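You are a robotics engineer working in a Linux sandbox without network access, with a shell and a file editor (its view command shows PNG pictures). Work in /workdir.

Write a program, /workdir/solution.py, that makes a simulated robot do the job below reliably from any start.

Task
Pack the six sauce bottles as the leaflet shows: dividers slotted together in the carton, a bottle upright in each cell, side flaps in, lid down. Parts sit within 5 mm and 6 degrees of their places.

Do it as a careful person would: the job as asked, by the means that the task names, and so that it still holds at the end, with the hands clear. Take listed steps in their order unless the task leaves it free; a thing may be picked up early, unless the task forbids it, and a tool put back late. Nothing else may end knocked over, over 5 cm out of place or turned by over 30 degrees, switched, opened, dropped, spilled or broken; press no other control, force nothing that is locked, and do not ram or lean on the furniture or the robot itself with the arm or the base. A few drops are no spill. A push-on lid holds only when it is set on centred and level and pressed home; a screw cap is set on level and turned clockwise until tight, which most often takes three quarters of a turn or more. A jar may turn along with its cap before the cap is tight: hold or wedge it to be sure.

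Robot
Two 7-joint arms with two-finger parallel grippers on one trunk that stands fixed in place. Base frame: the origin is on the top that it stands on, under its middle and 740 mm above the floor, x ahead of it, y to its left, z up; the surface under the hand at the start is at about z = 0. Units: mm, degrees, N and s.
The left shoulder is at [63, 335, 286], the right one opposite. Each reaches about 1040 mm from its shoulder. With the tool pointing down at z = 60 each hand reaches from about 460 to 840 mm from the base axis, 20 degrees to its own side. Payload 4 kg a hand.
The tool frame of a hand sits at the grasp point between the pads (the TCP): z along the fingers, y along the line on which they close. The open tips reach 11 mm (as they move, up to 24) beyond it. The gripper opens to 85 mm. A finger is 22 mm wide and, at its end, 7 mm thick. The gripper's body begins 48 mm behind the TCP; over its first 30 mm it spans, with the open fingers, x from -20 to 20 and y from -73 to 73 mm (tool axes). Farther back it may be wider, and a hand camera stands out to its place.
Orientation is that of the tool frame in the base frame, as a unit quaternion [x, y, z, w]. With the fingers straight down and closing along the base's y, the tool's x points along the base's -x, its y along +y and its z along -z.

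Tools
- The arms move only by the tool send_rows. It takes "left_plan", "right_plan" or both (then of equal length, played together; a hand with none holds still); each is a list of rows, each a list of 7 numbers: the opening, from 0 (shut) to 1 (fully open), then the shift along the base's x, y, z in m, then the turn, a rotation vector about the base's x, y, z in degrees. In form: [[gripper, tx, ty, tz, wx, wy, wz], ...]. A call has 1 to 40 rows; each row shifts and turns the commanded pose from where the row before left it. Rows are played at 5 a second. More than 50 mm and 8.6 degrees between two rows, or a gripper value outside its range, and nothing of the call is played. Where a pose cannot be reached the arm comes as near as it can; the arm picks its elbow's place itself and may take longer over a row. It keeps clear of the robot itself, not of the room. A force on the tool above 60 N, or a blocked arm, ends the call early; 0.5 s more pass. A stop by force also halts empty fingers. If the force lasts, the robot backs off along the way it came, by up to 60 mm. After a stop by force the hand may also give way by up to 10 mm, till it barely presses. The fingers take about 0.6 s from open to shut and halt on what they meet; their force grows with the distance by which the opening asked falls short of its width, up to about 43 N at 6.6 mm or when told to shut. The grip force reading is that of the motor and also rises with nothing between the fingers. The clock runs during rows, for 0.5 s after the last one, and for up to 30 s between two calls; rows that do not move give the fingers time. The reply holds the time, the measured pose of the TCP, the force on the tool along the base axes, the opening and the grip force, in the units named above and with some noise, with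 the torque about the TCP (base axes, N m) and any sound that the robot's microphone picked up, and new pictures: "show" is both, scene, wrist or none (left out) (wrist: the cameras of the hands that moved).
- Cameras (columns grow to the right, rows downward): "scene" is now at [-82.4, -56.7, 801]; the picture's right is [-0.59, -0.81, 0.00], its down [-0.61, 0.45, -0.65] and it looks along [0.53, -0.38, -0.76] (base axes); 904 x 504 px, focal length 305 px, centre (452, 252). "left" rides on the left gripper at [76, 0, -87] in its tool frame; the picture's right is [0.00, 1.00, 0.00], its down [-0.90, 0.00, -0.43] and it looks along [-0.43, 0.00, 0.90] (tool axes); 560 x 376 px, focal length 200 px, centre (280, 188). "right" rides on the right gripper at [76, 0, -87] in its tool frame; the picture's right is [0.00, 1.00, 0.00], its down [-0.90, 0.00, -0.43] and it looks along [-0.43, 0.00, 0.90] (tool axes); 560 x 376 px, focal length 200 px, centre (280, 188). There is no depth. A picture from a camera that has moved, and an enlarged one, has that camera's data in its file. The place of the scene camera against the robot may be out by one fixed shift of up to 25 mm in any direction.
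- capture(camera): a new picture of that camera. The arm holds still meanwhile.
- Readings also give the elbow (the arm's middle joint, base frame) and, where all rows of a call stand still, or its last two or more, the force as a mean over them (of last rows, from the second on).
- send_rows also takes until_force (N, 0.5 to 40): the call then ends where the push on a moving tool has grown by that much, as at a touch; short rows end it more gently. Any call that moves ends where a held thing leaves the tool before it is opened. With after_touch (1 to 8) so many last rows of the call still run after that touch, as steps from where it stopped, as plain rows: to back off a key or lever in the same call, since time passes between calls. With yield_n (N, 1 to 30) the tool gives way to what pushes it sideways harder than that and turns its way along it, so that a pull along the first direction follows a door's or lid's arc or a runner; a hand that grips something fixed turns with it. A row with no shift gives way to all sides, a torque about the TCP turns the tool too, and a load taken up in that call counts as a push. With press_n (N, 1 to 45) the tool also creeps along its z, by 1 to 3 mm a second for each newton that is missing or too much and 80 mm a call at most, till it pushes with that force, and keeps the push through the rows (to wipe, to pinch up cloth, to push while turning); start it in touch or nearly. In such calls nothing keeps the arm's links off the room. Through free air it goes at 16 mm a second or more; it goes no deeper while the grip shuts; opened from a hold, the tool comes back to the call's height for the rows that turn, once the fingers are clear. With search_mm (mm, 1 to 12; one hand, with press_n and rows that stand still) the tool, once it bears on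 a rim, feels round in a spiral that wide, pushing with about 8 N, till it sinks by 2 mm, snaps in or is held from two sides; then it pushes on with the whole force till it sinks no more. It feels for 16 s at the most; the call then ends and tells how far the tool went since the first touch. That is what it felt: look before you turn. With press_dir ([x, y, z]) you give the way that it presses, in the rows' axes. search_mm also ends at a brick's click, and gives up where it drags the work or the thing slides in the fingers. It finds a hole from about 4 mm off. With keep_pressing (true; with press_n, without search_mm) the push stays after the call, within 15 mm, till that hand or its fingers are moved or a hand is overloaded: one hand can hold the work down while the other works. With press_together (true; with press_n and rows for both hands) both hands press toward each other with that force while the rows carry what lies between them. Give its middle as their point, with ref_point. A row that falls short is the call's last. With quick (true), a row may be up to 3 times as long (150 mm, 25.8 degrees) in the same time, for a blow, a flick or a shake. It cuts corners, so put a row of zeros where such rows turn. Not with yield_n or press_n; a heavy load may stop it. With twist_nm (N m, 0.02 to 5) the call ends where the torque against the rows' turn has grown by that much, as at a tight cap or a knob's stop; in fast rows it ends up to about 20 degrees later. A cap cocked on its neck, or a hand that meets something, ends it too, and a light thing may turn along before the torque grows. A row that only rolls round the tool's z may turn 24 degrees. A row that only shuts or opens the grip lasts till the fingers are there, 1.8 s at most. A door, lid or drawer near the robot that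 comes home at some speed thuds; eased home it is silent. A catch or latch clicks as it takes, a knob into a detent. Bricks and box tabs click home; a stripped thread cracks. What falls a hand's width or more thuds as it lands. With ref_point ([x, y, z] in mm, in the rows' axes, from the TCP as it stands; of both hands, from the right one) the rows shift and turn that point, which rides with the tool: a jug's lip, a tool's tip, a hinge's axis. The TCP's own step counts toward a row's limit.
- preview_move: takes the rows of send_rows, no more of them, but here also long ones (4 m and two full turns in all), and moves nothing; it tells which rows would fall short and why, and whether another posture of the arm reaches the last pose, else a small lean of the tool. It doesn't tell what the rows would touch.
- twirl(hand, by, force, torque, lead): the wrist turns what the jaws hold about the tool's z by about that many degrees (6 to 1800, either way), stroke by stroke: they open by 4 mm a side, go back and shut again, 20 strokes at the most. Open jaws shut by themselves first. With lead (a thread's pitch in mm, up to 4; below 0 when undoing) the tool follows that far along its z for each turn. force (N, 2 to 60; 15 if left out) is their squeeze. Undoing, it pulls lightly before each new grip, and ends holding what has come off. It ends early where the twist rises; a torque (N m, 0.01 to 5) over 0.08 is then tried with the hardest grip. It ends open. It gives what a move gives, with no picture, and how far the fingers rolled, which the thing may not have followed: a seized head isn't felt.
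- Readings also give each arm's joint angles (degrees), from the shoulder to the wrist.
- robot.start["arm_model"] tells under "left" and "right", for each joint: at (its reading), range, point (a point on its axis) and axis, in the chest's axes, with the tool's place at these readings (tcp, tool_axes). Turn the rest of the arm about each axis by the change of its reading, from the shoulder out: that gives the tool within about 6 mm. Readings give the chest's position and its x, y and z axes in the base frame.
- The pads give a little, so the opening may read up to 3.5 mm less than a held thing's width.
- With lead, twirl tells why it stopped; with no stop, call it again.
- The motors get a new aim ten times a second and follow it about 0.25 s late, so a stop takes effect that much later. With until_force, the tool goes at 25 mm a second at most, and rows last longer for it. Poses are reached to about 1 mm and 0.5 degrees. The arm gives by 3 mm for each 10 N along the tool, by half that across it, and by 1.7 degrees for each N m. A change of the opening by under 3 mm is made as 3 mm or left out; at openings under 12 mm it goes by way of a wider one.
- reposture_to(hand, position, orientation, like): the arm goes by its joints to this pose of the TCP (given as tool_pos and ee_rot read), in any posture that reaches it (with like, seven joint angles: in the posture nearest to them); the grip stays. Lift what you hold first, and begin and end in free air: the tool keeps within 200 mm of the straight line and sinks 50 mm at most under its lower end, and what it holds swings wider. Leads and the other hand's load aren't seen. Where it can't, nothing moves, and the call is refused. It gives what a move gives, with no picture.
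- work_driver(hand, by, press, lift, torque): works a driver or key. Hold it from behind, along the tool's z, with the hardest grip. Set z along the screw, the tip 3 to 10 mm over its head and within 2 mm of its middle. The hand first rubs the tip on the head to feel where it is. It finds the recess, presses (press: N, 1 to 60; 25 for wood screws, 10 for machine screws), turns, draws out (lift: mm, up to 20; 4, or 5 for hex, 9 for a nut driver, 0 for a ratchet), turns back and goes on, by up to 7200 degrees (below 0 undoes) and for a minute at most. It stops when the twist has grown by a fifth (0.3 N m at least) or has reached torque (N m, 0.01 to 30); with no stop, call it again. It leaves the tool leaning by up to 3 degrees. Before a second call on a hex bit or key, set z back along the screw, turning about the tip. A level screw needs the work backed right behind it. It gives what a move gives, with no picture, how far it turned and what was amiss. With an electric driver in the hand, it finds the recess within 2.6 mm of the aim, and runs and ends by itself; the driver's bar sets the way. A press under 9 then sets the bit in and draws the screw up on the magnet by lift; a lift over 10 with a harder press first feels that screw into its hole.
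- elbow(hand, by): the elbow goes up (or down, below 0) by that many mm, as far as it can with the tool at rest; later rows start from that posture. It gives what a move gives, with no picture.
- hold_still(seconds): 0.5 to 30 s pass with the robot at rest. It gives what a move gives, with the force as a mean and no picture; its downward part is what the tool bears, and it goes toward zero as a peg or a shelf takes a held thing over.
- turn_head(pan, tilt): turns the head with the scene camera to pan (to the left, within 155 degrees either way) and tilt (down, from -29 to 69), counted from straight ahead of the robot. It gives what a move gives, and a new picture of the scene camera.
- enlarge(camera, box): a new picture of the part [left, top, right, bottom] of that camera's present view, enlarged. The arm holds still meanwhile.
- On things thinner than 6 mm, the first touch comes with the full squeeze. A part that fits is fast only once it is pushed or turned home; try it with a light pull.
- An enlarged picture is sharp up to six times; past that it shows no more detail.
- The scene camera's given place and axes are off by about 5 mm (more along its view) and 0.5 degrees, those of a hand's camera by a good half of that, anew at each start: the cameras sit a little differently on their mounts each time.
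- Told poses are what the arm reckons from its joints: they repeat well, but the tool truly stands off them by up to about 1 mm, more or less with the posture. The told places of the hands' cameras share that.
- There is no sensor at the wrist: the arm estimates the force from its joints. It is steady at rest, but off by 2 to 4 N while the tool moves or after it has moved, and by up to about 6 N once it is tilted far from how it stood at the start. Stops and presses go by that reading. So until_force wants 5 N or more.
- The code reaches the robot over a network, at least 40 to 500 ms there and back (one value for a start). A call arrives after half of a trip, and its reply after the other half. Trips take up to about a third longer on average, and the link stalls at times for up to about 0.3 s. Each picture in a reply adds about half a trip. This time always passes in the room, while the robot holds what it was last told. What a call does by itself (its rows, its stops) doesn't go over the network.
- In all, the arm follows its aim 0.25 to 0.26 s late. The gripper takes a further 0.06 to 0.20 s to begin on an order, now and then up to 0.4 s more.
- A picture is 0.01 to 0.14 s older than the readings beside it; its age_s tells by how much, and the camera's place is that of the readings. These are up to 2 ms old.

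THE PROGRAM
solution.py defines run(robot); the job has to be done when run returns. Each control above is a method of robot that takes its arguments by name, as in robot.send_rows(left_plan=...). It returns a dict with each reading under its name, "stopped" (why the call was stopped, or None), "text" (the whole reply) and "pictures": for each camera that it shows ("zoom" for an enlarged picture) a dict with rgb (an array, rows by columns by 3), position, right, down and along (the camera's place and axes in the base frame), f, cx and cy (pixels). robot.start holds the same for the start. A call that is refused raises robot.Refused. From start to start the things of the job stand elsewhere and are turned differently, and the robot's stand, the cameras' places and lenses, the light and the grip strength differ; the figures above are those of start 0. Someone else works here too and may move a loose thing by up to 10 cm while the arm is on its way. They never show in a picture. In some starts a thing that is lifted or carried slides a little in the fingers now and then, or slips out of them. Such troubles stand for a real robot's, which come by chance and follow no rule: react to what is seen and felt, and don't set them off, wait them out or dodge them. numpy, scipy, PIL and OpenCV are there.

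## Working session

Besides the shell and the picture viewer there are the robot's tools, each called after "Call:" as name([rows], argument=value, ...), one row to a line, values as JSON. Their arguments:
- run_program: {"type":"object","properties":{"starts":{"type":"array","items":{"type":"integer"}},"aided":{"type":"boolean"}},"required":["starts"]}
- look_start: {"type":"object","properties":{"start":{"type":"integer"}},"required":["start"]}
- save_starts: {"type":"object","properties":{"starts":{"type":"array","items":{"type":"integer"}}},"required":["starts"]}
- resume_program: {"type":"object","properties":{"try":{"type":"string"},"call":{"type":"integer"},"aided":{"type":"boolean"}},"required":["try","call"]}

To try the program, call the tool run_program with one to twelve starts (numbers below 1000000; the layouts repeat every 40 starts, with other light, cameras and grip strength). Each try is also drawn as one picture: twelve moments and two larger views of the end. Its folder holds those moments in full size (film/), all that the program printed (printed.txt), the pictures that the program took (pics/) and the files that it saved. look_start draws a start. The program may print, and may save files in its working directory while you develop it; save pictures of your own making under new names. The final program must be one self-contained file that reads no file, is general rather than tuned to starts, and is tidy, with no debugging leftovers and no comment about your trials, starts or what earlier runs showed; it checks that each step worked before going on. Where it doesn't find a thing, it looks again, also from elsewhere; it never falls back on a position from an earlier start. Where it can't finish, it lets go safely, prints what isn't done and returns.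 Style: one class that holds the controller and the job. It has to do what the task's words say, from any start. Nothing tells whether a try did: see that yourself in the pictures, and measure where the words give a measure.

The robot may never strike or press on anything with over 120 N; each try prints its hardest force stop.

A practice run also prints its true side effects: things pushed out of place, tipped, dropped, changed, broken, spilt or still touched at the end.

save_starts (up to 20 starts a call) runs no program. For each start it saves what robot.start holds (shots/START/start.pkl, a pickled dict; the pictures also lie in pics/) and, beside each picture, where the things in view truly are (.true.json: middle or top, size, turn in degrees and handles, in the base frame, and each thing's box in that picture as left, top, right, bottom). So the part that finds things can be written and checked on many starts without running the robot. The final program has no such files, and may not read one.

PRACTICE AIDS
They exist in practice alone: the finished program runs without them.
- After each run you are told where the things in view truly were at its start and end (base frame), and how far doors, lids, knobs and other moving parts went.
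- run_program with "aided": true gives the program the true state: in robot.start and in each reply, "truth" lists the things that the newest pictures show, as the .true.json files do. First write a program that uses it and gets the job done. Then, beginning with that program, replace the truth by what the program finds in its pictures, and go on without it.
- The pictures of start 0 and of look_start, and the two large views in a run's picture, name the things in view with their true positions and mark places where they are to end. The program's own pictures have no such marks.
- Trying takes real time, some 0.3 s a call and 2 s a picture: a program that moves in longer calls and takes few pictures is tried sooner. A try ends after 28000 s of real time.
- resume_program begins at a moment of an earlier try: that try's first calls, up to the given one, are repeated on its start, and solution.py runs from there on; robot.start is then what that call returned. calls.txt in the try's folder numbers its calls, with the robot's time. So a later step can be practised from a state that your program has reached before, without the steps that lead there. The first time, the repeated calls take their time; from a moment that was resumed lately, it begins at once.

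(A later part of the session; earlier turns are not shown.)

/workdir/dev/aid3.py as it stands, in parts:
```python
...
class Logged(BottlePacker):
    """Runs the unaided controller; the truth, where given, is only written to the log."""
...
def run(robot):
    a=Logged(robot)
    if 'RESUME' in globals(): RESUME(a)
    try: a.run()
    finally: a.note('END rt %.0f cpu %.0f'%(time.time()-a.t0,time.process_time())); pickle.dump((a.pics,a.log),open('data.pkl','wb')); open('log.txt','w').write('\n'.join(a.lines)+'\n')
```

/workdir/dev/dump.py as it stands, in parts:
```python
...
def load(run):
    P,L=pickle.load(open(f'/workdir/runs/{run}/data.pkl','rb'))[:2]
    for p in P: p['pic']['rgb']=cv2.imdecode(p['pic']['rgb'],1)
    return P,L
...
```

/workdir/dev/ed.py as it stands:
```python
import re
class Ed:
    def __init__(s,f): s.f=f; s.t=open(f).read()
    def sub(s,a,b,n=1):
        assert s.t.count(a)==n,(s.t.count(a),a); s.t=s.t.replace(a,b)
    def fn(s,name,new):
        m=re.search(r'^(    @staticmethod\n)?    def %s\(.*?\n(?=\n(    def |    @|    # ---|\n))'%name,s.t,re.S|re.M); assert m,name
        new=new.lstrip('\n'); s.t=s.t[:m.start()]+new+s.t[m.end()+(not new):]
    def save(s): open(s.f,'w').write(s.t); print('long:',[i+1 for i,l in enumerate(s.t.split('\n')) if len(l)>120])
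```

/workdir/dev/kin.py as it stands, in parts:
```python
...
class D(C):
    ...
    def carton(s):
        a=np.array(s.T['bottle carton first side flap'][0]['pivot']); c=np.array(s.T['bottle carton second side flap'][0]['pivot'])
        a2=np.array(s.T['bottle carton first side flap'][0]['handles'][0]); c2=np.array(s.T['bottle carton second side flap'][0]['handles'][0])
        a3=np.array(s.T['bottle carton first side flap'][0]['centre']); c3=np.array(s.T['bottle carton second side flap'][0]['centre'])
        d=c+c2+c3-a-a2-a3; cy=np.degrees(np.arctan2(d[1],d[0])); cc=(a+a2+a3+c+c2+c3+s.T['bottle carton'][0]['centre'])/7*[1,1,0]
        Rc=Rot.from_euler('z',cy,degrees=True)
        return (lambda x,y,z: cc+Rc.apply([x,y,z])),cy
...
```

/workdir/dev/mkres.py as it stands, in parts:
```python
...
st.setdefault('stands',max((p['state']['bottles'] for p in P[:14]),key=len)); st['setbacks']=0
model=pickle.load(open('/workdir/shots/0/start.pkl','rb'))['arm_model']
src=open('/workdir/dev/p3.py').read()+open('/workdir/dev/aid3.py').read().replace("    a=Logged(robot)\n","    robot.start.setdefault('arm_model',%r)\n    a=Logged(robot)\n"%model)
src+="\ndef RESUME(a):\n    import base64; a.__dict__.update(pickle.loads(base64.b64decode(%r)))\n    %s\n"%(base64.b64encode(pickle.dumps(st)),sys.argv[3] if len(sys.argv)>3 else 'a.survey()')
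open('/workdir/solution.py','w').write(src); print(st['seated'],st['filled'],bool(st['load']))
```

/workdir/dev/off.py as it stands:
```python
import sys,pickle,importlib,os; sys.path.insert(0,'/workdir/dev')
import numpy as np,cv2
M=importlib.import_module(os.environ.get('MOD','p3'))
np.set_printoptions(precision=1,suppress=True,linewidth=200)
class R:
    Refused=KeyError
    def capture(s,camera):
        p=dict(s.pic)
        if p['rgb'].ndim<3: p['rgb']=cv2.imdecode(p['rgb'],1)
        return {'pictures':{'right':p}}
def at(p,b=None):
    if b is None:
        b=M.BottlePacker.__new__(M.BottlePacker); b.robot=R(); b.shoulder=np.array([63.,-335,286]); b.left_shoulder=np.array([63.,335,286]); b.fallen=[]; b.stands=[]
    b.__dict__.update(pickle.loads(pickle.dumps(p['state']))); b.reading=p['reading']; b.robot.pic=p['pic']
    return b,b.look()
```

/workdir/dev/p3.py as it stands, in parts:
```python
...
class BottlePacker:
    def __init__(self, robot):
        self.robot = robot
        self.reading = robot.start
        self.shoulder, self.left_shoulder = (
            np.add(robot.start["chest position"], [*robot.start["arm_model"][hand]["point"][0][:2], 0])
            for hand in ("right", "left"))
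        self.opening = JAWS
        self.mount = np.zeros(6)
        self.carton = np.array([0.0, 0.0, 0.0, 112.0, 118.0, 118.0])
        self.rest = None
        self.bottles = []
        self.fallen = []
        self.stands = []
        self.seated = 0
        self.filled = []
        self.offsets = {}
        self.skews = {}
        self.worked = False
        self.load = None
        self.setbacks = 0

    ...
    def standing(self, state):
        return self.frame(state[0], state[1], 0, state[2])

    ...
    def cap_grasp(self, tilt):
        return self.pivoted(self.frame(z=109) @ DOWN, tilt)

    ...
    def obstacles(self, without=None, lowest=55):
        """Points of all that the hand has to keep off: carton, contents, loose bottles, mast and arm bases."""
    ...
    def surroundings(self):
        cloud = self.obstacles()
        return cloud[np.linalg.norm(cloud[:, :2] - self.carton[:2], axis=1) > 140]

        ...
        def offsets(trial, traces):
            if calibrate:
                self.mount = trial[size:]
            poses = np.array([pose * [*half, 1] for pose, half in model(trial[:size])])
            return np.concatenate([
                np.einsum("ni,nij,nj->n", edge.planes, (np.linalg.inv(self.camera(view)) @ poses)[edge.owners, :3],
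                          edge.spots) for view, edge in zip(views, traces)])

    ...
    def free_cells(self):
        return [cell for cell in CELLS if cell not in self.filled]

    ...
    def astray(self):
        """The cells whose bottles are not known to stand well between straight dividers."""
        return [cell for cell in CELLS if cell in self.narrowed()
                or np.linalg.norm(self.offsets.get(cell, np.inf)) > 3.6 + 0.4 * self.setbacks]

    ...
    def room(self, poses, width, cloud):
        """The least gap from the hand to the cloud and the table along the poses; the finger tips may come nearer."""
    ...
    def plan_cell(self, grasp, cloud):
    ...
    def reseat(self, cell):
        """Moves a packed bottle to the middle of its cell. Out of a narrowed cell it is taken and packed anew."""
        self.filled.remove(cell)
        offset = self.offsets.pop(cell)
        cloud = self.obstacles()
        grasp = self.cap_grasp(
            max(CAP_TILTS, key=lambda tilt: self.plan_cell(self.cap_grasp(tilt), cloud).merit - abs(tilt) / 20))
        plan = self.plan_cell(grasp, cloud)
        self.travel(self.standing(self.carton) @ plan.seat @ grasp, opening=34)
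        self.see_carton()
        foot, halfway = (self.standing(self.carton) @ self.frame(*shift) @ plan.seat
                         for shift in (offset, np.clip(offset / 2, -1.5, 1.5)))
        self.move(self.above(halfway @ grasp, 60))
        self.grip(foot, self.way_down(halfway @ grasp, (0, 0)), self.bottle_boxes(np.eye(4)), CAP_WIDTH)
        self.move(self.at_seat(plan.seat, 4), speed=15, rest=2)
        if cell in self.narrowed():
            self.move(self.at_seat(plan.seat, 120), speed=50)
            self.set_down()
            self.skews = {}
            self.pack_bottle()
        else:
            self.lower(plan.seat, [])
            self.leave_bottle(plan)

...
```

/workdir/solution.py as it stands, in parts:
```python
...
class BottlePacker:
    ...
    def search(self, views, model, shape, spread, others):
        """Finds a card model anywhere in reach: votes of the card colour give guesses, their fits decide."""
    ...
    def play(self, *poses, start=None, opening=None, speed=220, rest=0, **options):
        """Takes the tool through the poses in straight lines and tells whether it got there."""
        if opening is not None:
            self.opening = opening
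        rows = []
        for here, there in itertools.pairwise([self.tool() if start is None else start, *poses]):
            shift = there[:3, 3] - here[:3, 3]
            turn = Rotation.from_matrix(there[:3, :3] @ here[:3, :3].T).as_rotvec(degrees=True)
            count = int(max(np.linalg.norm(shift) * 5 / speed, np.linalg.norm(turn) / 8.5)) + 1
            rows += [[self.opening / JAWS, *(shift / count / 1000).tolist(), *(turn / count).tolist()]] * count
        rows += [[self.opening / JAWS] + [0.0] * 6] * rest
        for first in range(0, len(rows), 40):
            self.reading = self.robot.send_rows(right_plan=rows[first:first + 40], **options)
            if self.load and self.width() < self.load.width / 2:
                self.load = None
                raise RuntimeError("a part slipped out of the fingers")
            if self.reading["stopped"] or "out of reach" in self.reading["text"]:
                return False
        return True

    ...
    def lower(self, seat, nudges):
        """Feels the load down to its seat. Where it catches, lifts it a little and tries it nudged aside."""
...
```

View /workdir/dev/contents_042.png

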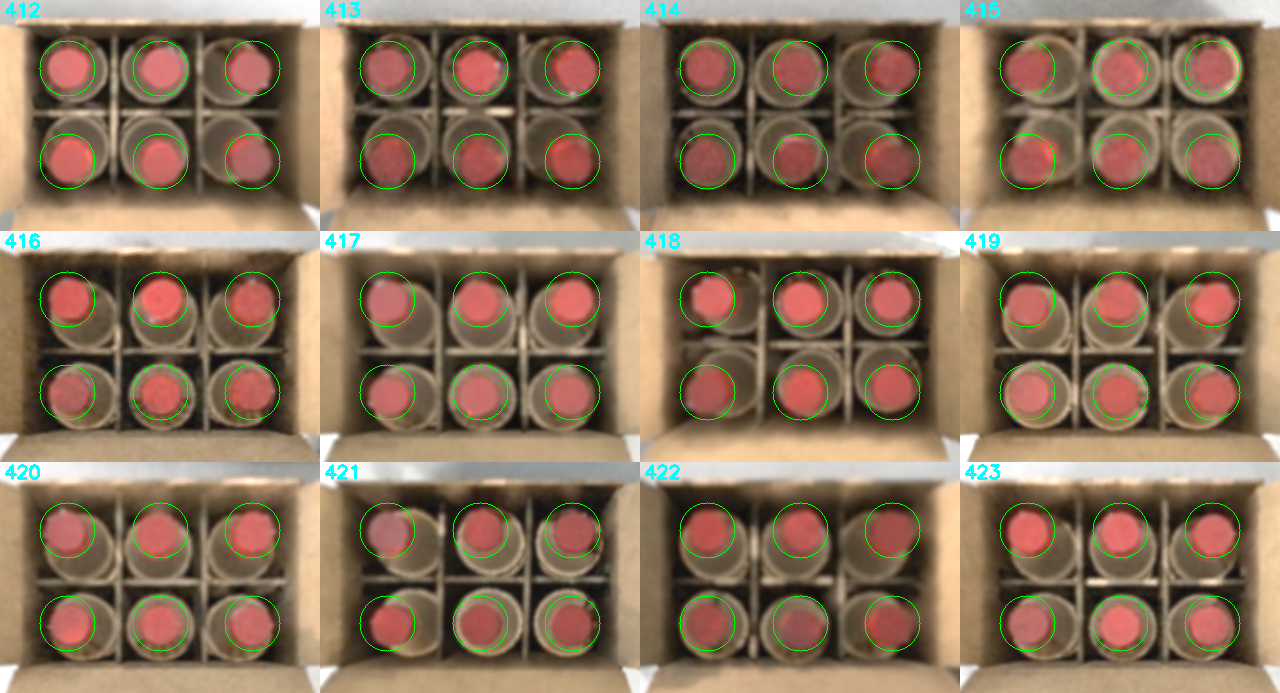

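View /workdir/runs/042_start418/film.png

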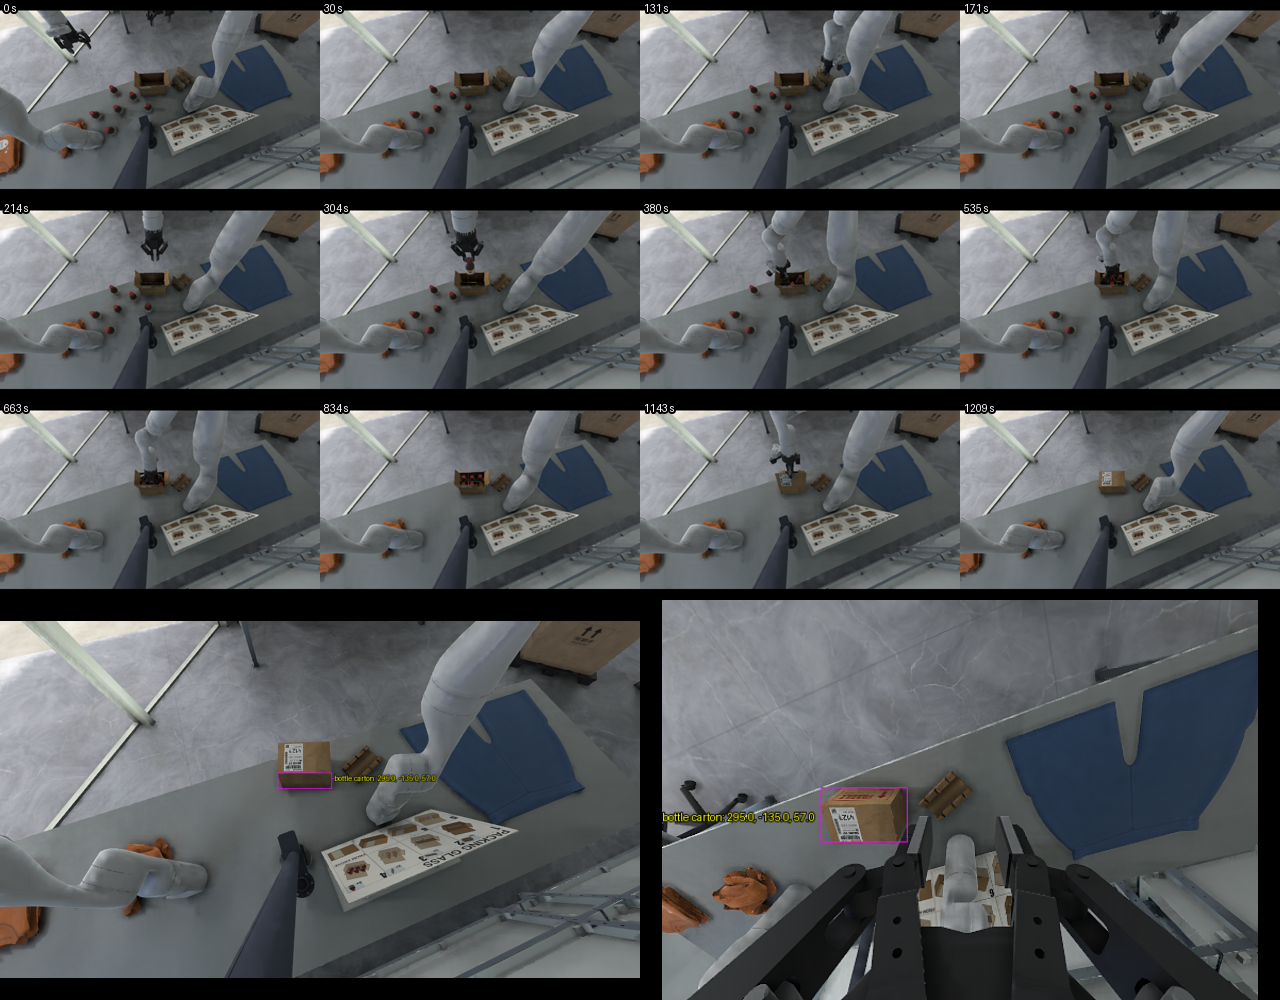

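```bash
cd /workdir/dev; cp p3.py p3_v041.py; awk '$4=="capture" && $1>270 && $1<430{printf "%s:%s ",$1,$2}' ../runs/042_start418/calls.txt; echo
cat > mkres2.py <<'E'
import sys,pickle
model=pickle.load(open('/workdir/shots/0/start.pkl','rb'))['arm_model']
src=open('/workdir/dev/p3.py').read()+open('/workdir/dev/aid3.py').read().replace("    a=Logged(robot)\n","    robot.start.setdefault('arm_model',%r)\n    a=Logged(robot)\n"%model)
src+="\ndef RESUME(a):\n    %s\n"%sys.argv[1]
open('/workdir/solution.py','w').write(src)
E
python mkres2.py "a.seated=3; a.rest=np.array([251.,-352,205,0]); a.filled=list(CELLS); a.stands=[np.array(p,float) for p in [(339,138),(245,24),(192,143)]]; a.survey(); a.run=lambda: a.achieve(lambda: not a.astray(), a.centre_bottles)"
```

```text
272:563.0 277:574.5 280:581.8 282:583.8 290:596.6 292:598.2 297:609.7 300:623.4 303:631.4 306:639.4 307:639.5 310:654.1 319:667.0 322:672.3 325:680.3 328:688.2 329:688.4 332:699.4 341:713.8 344:717.2 347:720.6 350:724.0 353:727.3 356:730.8 359:751.2 362:759.2 365:767.2 368:785.7 371:793.7 374:801.7 375:801.8 378:813.4 387:827.7 390:831.2 393:834.5 396:837.9 399:841.2 402:844.7 405:864.6 408:872.6 411:880.6 414:899.1 417:907.1 420:915.1 421:915.3 424:926.3 
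```

Call:
resume_program(try="042_start418", call=297, aided=true)

```text
start 418: the program ran to its end; ended at 979 s after 151 calls; force stops 0; side effects: none; picture: runs/043_start418/film.png
truly, at the start (base frame, mm): bottle carton middle [282.0, -130.0, 57.0], turned 73.0 degrees; long divider middle [270.0, -392.0, 50.0], turned -155.0 degrees; short divider middle [251.0, -352.0, 50.0], turned -155.0 degrees; short divider middle [232.0, -311.0, 50.0], turned -155.0 degrees; sauce bottle middle [74.0, 217.0, 52.0], turned -5.0 degrees; sauce bottle middle [339.0, 138.0, 52.0], turned -120.0 degrees; sauce bottle middle [204.0, 286.0, 52.0], turned -53.0 degrees; sauce bottle middle [245.0, 24.0, 52.0], turned -61.0 degrees; sauce bottle middle [135.0, -49.0, 52.0], turned -86.0 degrees; sauce bottle middle [192.0, 143.0, 52.0], turned -35.0 degrees; bottle carton first side flap middle [253.0, -223.0, 132.0], turned to 118.0 degrees (shut 0.0, open 170.0); bottle carton second side flap middle [311.0, -37.0, 132.0], turned to 118.0 degrees (shut 0.0, open 170.0); bottle carton lid middle [206.0, -107.0, 169.0], turned to 112.0 degrees (shut 0.0, open 170.0); divider rest middle [251.0, -352.0, 12.0], turned 115.0 degrees
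truly, at the end (base frame, mm): bottle carton middle [288.0, -133.0, 57.0], turned 71.0 degrees; long divider middle [288.0, -133.0, 45.0], turned 71.0 degrees; short divider middle [279.0, -160.0, 45.0], turned 162.0 degrees; short divider middle [297.0, -106.0, 45.0], turned 161.0 degrees; sauce bottle middle [241.0, -179.0, 55.0], turned 67.0 degrees; sauce bottle middle [315.0, -142.0, 55.0], turned -153.0 degrees; sauce bottle middle [283.0, -71.0, 55.0], turned -73.0 degrees; sauce bottle middle [299.0, -195.0, 55.0], turned -78.0 degrees; sauce bottle middle [260.0, -125.0, 55.0], turned 135.0 degrees; sauce bottle middle [334.0, -89.0, 55.0], turned -13.0 degrees; bottle carton lid middle [212.0, -107.0, 169.0], turned to 112.2 degrees (shut 0.0, open 170.0); bottle carton first side flap middle [256.0, -225.0, 132.0], turned to 118.0 degrees (shut 0.0, open 170.0); bottle carton second side flap middle [320.0, -41.0, 132.0], turned to 118.5 degrees (shut 0.0, open 170.0); divider rest middle [251.0, -352.0, 12.0], turned 115.0 degrees
truly, parts that move: bottle carton first side flap turns from 0 (shut) to 170 (open) degrees: 118 at the start, 118 to 118 on the way, 118 at the end; bottle carton second side flap turns from 0 (shut) to 170 (open) degrees: 118 at the start, 118 to 118.5 on the way, 118.5 at the end; bottle carton lid turns from 0 (shut) to 170 (open) degrees: 112 at the start, 112 to 112.2 on the way, 112.2 at the end
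Setback: the fingers met something above a part
Setback: the fingers met something above a part
```

```bash
cd /workdir/dev; cp p3.py ../solution.py; grep -v "search\|hinges" ../runs/043_start418/log.txt | cut -c1-200; python - <<'E'
import pickle,numpy as np
from scipy.spatial.transform import Rotation as Ro
np.set_printoptions(precision=1,suppress=True,linewidth=200)
P,L=pickle.load(open('/workdir/runs/043_start418/data.pkl','rb'))
T={}
for i,(n,k,r) in enumerate(L):
    new={}
    for t in r.get('truth',[]): new.setdefault(t['name'],[]).append(t)
    T.update(new)
    if 'until_force' in k:
        c=T['bottle carton'][0]; R=Ro.from_euler('z',c['yaw'],degrees=True).as_matrix(); o=np.r_[c['centre'][:2],0]
        for j in (i-1,i,i+1):
            r=L[j][2]; M=R.T@Ro.from_quat(r['right_ee_rot']).as_matrix()
            print(j,(r['right_tool_pos']-o)@R,'y',M[:,1]*10,'z',M[:,2]*10,'F',r['right_wrist_force']@R,r['right_width'],(r['stopped'] or '')[:25],r['right_joint angles'])
        print([((t['centre']-o)@R)[:2] for t in T['sauce bottle']])
E
```

```text
27 p8 667.4 SURVEY cerr [ 0.1 -0.2  0.1] bottles [] 6  []
37 p12 702.0 OFFSETS 0.5(0.9) 3.5(3.5) 3.6(3.5) 4.0(3.2) 0.7(1.5) 1.1(0.6) [2, 0] [0.0, 1.0]
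41 p13 718.5 TAKE [ 264.7 -123.8] w 26.4 room 5 tilt -10
59 p18 750.7 OFFSETS 0.5(0.9) 3.5(3.0) 3.8(3.2) 1.1(1.5) 1.4(0.6) 1.0(1.5) [2, 0] [0.0, 1.0]
63 p19 763.9 TAKE [ 299.6 -194.9] w 26.4 room 2 tilt 0
65 p19 766.7 feel 18.8 [-0.6 -0.2]
67 p19 768.9 TROUBLE the fingers met something above a part
95 p28 830.0 SURVEY cerr [ 0.3 -0.   0.1] bottles [] 6  []
105 p32 864.6 OFFSETS 0.5(0.9) 3.5(3.8) 0.7(1.5) 1.1(0.6) 1.0(1.5) 4.3(3.3) [2, 0] [0.0, 1.0]
109 p33 877.5 TAKE [ 299.7 -194.6] w 26.4 room 2 tilt 0
111 p33 880.3 feel 19.1 [-0.   0.2]
113 p33 882.5 TROUBLE the fingers met something above a part
141 p42 943.8 SURVEY cerr [ 0.4 -0.2  0.2] bottles [] 6  []
151 p46 978.7 OFFSETS 0.5(1.0) 3.5(4.4) 0.7(1.6) 1.4(0.6) 1.0(1.5) 4.0(3.2) [2, -1] [0.0, 1.0]
151 p46 978.7 END rt 369 cpu 57
42 [  0.7  24.9 140.1] y [-10.  -0.   0.] z [-0.   1.7 -9.8] F [0.9 1.4 2.4] 34.6  [36.9, 16.6, 0.7, 124.4, -11.6, 45.5, -46.5]
43 [  1.1  25.  111.8] y [-10.   -0.   -0.1] z [ 0.1  1.7 -9.8] F [1.5 0.6 1.3] 34.6  [36.1, 20.2, 0.0, 126.8, -13.2, 39.2, -44.3]
44 [  1.1  25.1 111.8] y [-10.   -0.   -0.1] z [ 0.1  1.7 -9.8] F [0.8 0.7 1.2] 25.9  [36.1, 20.2, 0.0, 126.8, -13.2, 39.2, -44.3]
[array([-58.8,  29.5]), array([  0.3, -28.5]), array([56.7, 25.9]), array([-55. , -30.6]), array([ 0.7, 25.6]), array([ 56.6, -29.2])]
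45 [  0.2  28.7 115.4] y [-10.   -0.1  -0. ] z [ 0.   1.7 -9.9] F [ 1.1  0.1 -2.2] 25.9  [36.5, 19.5, -0.1, 127.0, -13.0, 39.7, -44.6]
46 [  0.3  29.1 112.2] y [-10.  -0.   0.] z [-0.   1.7 -9.9] F [ 2.  -0.3 -1.6] 25.9 stopped in row 2 (right h [36.9, 20.1, 0.1, 127.0, -12.8, 39.4, -45.5]
47 [  0.1  28.2 112.3] y [-10.  -0.   0.] z [-0.   1.7 -9.8] F [ 1.8 -0.1  0.4] 34.6  [36.8, 20.1, 0.1, 126.9, -12.8, 39.5, -45.3]
[array([-58.8,  29.5]), array([  0.3, -28.5]), array([57.6, 26.2]), array([-55. , -30.6]), array([-0.6, 29.4]), array([ 56.6, -29.2])]
64 [-56.7 -30.5 139.2] y [-5.  -8.7  0. ] z [ -0.  -0. -10.] F [-0.3 -1.   1. ] 34.6  [30.8, 11.2, 1.9, 131.4, -0.3, 37.4, 12.5]
65 [-57.2 -29.8 130.8] y [-5.  -8.7  0.1] z [ -0.  -0. -10.] F [-0.2  0.   2.3] 34.6 stopped in row 4 (right h [31.0, 12.4, 1.9, 132.3, -0.1, 35.4, 12.0]
66 [-57.2 -30.2 131.3] y [-5.  -8.7 -0. ] z [  0.1   0.  -10. ] F [ 0.2 -0.3  1.7] 34.6  [30.0, 12.3, 1.6, 132.3, -1.2, 35.4, 13.7]
[array([-58.8,  29.5]), array([  0.3, -28.5]), array([57.6, 26.2]), array([-55. , -30.6]), array([-1.6, 29.1]), array([ 56.6, -29.2])]
110 [-57.2 -30.8 140.4] y [-5.  -8.7  0. ] z [ -0.  -0. -10.] F [ 0.9 -0.2  0.8] 33.6  [29.0, 11.1, -0.2, 131.2, 0.4, 37.7, 11.6]
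111 [-57.1 -30.5 131.1] y [-4.9 -8.7 -0. ] z [ -0.   0. -10.] F [ 1.1 -0.4  1.9] 33.6 stopped in row 4 (right h [28.4, 12.6, -0.4, 131.9, -0.1, 35.8, 12.8]
112 [-57.1 -30.5 131.4] y [-4.9 -8.7 -0. ] z [ -0.   0. -10.] F [ 1.1 -0.4  1.6] 33.6  [28.4, 12.5, -0.4, 131.9, -0.1, 35.8, 12.8]
[array([-58.8,  29.5]), array([  0.3, -28.5]), array([57. , 24.9]), array([-55. , -30.6]), array([-1.6, 29.1]), array([ 56.6, -29.2])]
```

```bash
cd /workdir/runs; python - <<'E'
import glob,re,collections
for f in sorted(glob.glob('0*/log.txt')):
    if 'chaos' in open(f.replace('log.txt','solution.py')).read().lower(): continue
    w=None;n=0;out=[]
    for l in open(f):
        m=re.search(r'TAKE.* w ([\d.]+)',l)
        if m: w=m[1];n+=1
        if 'held thing left' in l and '!!' in l: out.append('take%d w%s %s'%(n,w,re.findall(r'\[[^\]]*\]',l)[0]))
        elif 'slipped out' in l and not(out and out[-1].startswith('take%d '%n)): out.append('take%d w%s (slow)'%(n,w))
    if out: print(f[:-8],out)
print(len(glob.glob('0*/log.txt')))
E
for s in 041_start402 042_start418 042_start421 042_start422; do echo $s $(awk '$4=="capture"{printf "%s ",$1}' $s/calls.txt | cut -d' ' -f35-100); done
```

```text
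021_start0 ['take0 wNone [280.6, -513.0, 215.9]']
022_start8 ['take0 wNone [542.2, -325.9, 293.2]']
025_start123 ['take0 wNone [246.1, -300.0, 347.3]']
025_start137 ['take0 wNone [445.1, -365.9, 143.3]']
025_start145 ['take0 wNone [317.7, -455.8, 363.7]']
025_start151 ['take0 wNone [384.7, -307.7, 143.5]', 'take0 wNone [388.9, -305.4, 272.4]']
025_start154 ['take0 wNone [533.0, -120.3, 142.0]']
026_start151 ['take0 wNone [388.8, -305.2, 272.3]']
027_start145 ['take0 wNone [317.7, -455.8, 363.7]']
028_start212 ['take2 w3 [325.1, -777.1, 127.8]']
028_start213 ['take3 w3 [325.3, -690.1, 166.8]', 'take12 w26.4 [522.9, -574.5, 143.1]']
028_start214 ['take1 w3 [478.6, -640.6, 127.8]']
028_start215 ['take8 w26.4 [301.5, 31.1, 143.9]', 'take12 w26.4 [301.5, 28.3, 358.2]', 'take17 w26.4 [423.8, -301.5, 146.6]', 'take18 w26.4 [421.2, -300.7, 146.9]']
028_start218 ['take11 w47.0 [265.7, -158.7, 161.2]']
038_start206 ['take4 w26.4 [174.7, -267.0, 315.7]']
038_start212 ['take6 w26.4 [260.7, -337.1, 262.2]', 'take9 w26.4 [345.6, -308.8, 144.0]']
038_start237 ['take7 w26.4 [194.6, -70.1, 144.1]']
040_start307 ['take5 w26.4 [293.4, -362.4, 143.7]']
040_start312 ['take5 w26.4 [324.0, -177.3, 144.7]']
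040_start313 ['take8 w26.4 [435.0, -71.0, 304.1]', 'take10 w47.0 [363.5, -112.3, 102.7]']
040_start314 ['take7 w26.4 [211.1, 65.3, 143.7]']
66
041_start402 129 131 139 141 146 149 151 159 161 166 169 171 179 181 186 189 191 199 201 206 209 211 219 221 226 229 231 239 242 245 248 251 254 257 260 263 266 269 272 273 276 278 286 288 293 296 299 302 303 306 348 351 354 363 366 375 378 421 424
042_start418 132 134 142 144 149 152 154 162 164 169 172 174 182 184 189 192 194 203 206 209 212 215 218 221 224 227 230 233 236 237 240 242 250 252 257 260 262 270 272 277 280 282 290 292 297 300 303 306 307 310 319 322 325 328 329 332 341 344 347 350 353 356 359 362 365 368
042_start421 150 151 154 156 164 166 171 174 176 184 186 191 194 196 204 206 211 214 216 224 227 230 233 236 239 242 245 248 251 254 257 258 261 263 271 273 278 281 283 291 293 298 301 303 311 313 318 321 324 327 328 331 373 376 379 388 391 400 403 451 454
042_start422 127 129 137 139 144 147 149 157 159 164 167 169 178 181 184 187 190 193 196 199 202 205 208 211 212 215 217 225 227 232 235 237 245 247 252 255 257 265 267 272 275 278 281 284 295 303 305 313 315 320 323 326 329 330 333 342 345 348 351 352 355 397 400 403 412 415
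```

```bash
cd /workdir/dev; python - <<'E'
from ed import Ed
e=Ed('p3.py')
e.sub("> 3.6 + 0.4 * self.setbacks]","> min(3.6 + 0.3 * self.setbacks, 5)]")
e.sub("""        offset = self.offsets.pop(cell)
        cloud = self.obstacles()
""","""        offset = self.offsets.pop(cell)
        cloud = self.obstacles()
        if self.setbacks % 2:  # rather brush a side flap, which gives way, than land on the rim again
            lengthwise = (cloud[:, :2] - self.carton[:2]) @ self.standing(self.carton)[:2, 0]
            cloud = np.concatenate([cloud[np.abs(lengthwise) < 89], self.surroundings()])
""")
e.save()
import off,pickle,numpy as np,p3
P,L=pickle.load(open('/workdir/runs/043_start418/data.pkl','rb'))
b,v=off.at(P[19]); print(b.free_cells())
full=b.obstacles(); l=(full[:,:2]-b.carton[:2])@b.standing(b.carton)[:2,0]; part=np.r_[full[abs(l)<89],b.surroundings()]
for cloud in(full,part):
    t=max(p3.CAP_TILTS,key=lambda t:b.plan_cell(b.cap_grasp(t),cloud).merit-abs(t)/20); g=b.cap_grasp(t); p=b.plan_cell(g,cloud); T=b.standing(b.carton)@p.seat@g
    print(t,p.merit,(p.seat@g)[:3,1],'room all %.1f rigid %.1f'%(b.room([T],34,full),b.room([T],34,part)))
E
python mkres2.py "a.seated=3; a.rest=np.array([251.,-352,205,0]); a.filled=list(CELLS); a.stands=[np.array(p,float) for p in [(339,138),(245,24),(192,143)]]; a.survey()"
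```

```text
long: []
[(-58, -29)]
0 5.271527205780553 [-0.5 -0.9  0. ] room all 5.2 rigid 5.2
0 7.671944430988092 [-0.7 -0.7  0. ] room all -0.8 rigid 7.4
```

Call:
resume_program(try="042_start418", call=297, aided=true)

```text
start 418: the program ran to its end; ended at 1206 s after 252 calls; force stops 0; side effects: none; picture: runs/044_start418/film.png
truly, at the start (base frame, mm): bottle carton middle [282.0, -130.0, 57.0], turned 73.0 degrees; long divider middle [270.0, -392.0, 50.0], turned -155.0 degrees; short divider middle [251.0, -352.0, 50.0], turned -155.0 degrees; short divider middle [232.0, -311.0, 50.0], turned -155.0 degrees; sauce bottle middle [74.0, 217.0, 52.0], turned -5.0 degrees; sauce bottle middle [339.0, 138.0, 52.0], turned -120.0 degrees; sauce bottle middle [204.0, 286.0, 52.0], turned -53.0 degrees; sauce bottle middle [245.0, 24.0, 52.0], turned -61.0 degrees; sauce bottle middle [135.0, -49.0, 52.0], turned -86.0 degrees; sauce bottle middle [192.0, 143.0, 52.0], turned -35.0 degrees; bottle carton first side flap middle [253.0, -223.0, 132.0], turned to 118.0 degrees (shut 0.0, open 170.0); bottle carton second side flap middle [311.0, -37.0, 132.0], turned to 118.0 degrees (shut 0.0, open 170.0); bottle carton lid middle [206.0, -107.0, 169.0], turned to 112.0 degrees (shut 0.0, open 170.0); divider rest middle [251.0, -352.0, 12.0], turned 115.0 degrees
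truly, at the end (base frame, mm): bottle carton middle [292.0, -136.0, 57.0], turned 71.0 degrees
truly, parts that move: bottle carton first side flap turns from 0 (shut) to 170 (open) degrees: 118 at the start, 0.5 to 125 on the way, 0.5 at the end; bottle carton second side flap turns from 0 (shut) to 170 (open) degrees: 118 at the start, 0 to 119.2 on the way, 0.5 at the end; bottle carton lid turns from 0 (shut) to 170 (open) degrees: 112 at the start, -0 to 134.6 on the way, 0 at the end
Setback: the fingers met something above a part
The bottles are packed, the side flaps are in and the lid is down.
```

```bash
cd /workdir/dev; cp p3.py ../solution.py; grep "OFFSETS\|TAKE\|TROUBLE\|feel" ../runs/044_start418/log.txt | cut -c1-150; grep -c "truth\|pickle" ../solution.py
```

```text
37 p12 701.5 OFFSETS 0.7(1.0) 3.5(3.5) 3.6(3.5) 3.8(3.2) 1.1(1.6) 1.4(0.6) [2, -1] [0.0, 1.0]
41 p13 718.4 TAKE [ 264.9 -123.9] w 26.4 room 5 tilt -10
59 p18 750.8 OFFSETS 0.7(0.9) 3.5(3.5) 3.8(3.2) 1.1(1.5) 1.4(0.6) 0.5(0.7) [2, 0] [0.0, 1.0]
63 p19 763.2 TAKE [ 299.7 -194.7] w 26.4 room 2 tilt 0
65 p19 765.9 feel 22.8 [0.  0.3]
67 p19 768.1 TROUBLE the fingers met something above a part
105 p32 863.7 OFFSETS 1.0(1.7) 3.5(3.6) 1.1(1.6) 1.6(0.6) 0.0(0.6) 4.0(3.2) [2, -1] [0.0, 1.0]
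109 p33 877.4 TAKE [ 300.4 -195. ] w 26.4 room 1 tilt 0
127 p38 912.3 OFFSETS 0.5(0.9) 3.5(3.9) 0.5(0.5) 1.4(1.5) 0.0(0.8) 1.8(1.4) [2, -1] [0.0, 1.0]
241 p46 1166.2 feel 8.3 [ 0.5 -1. ]
0
```

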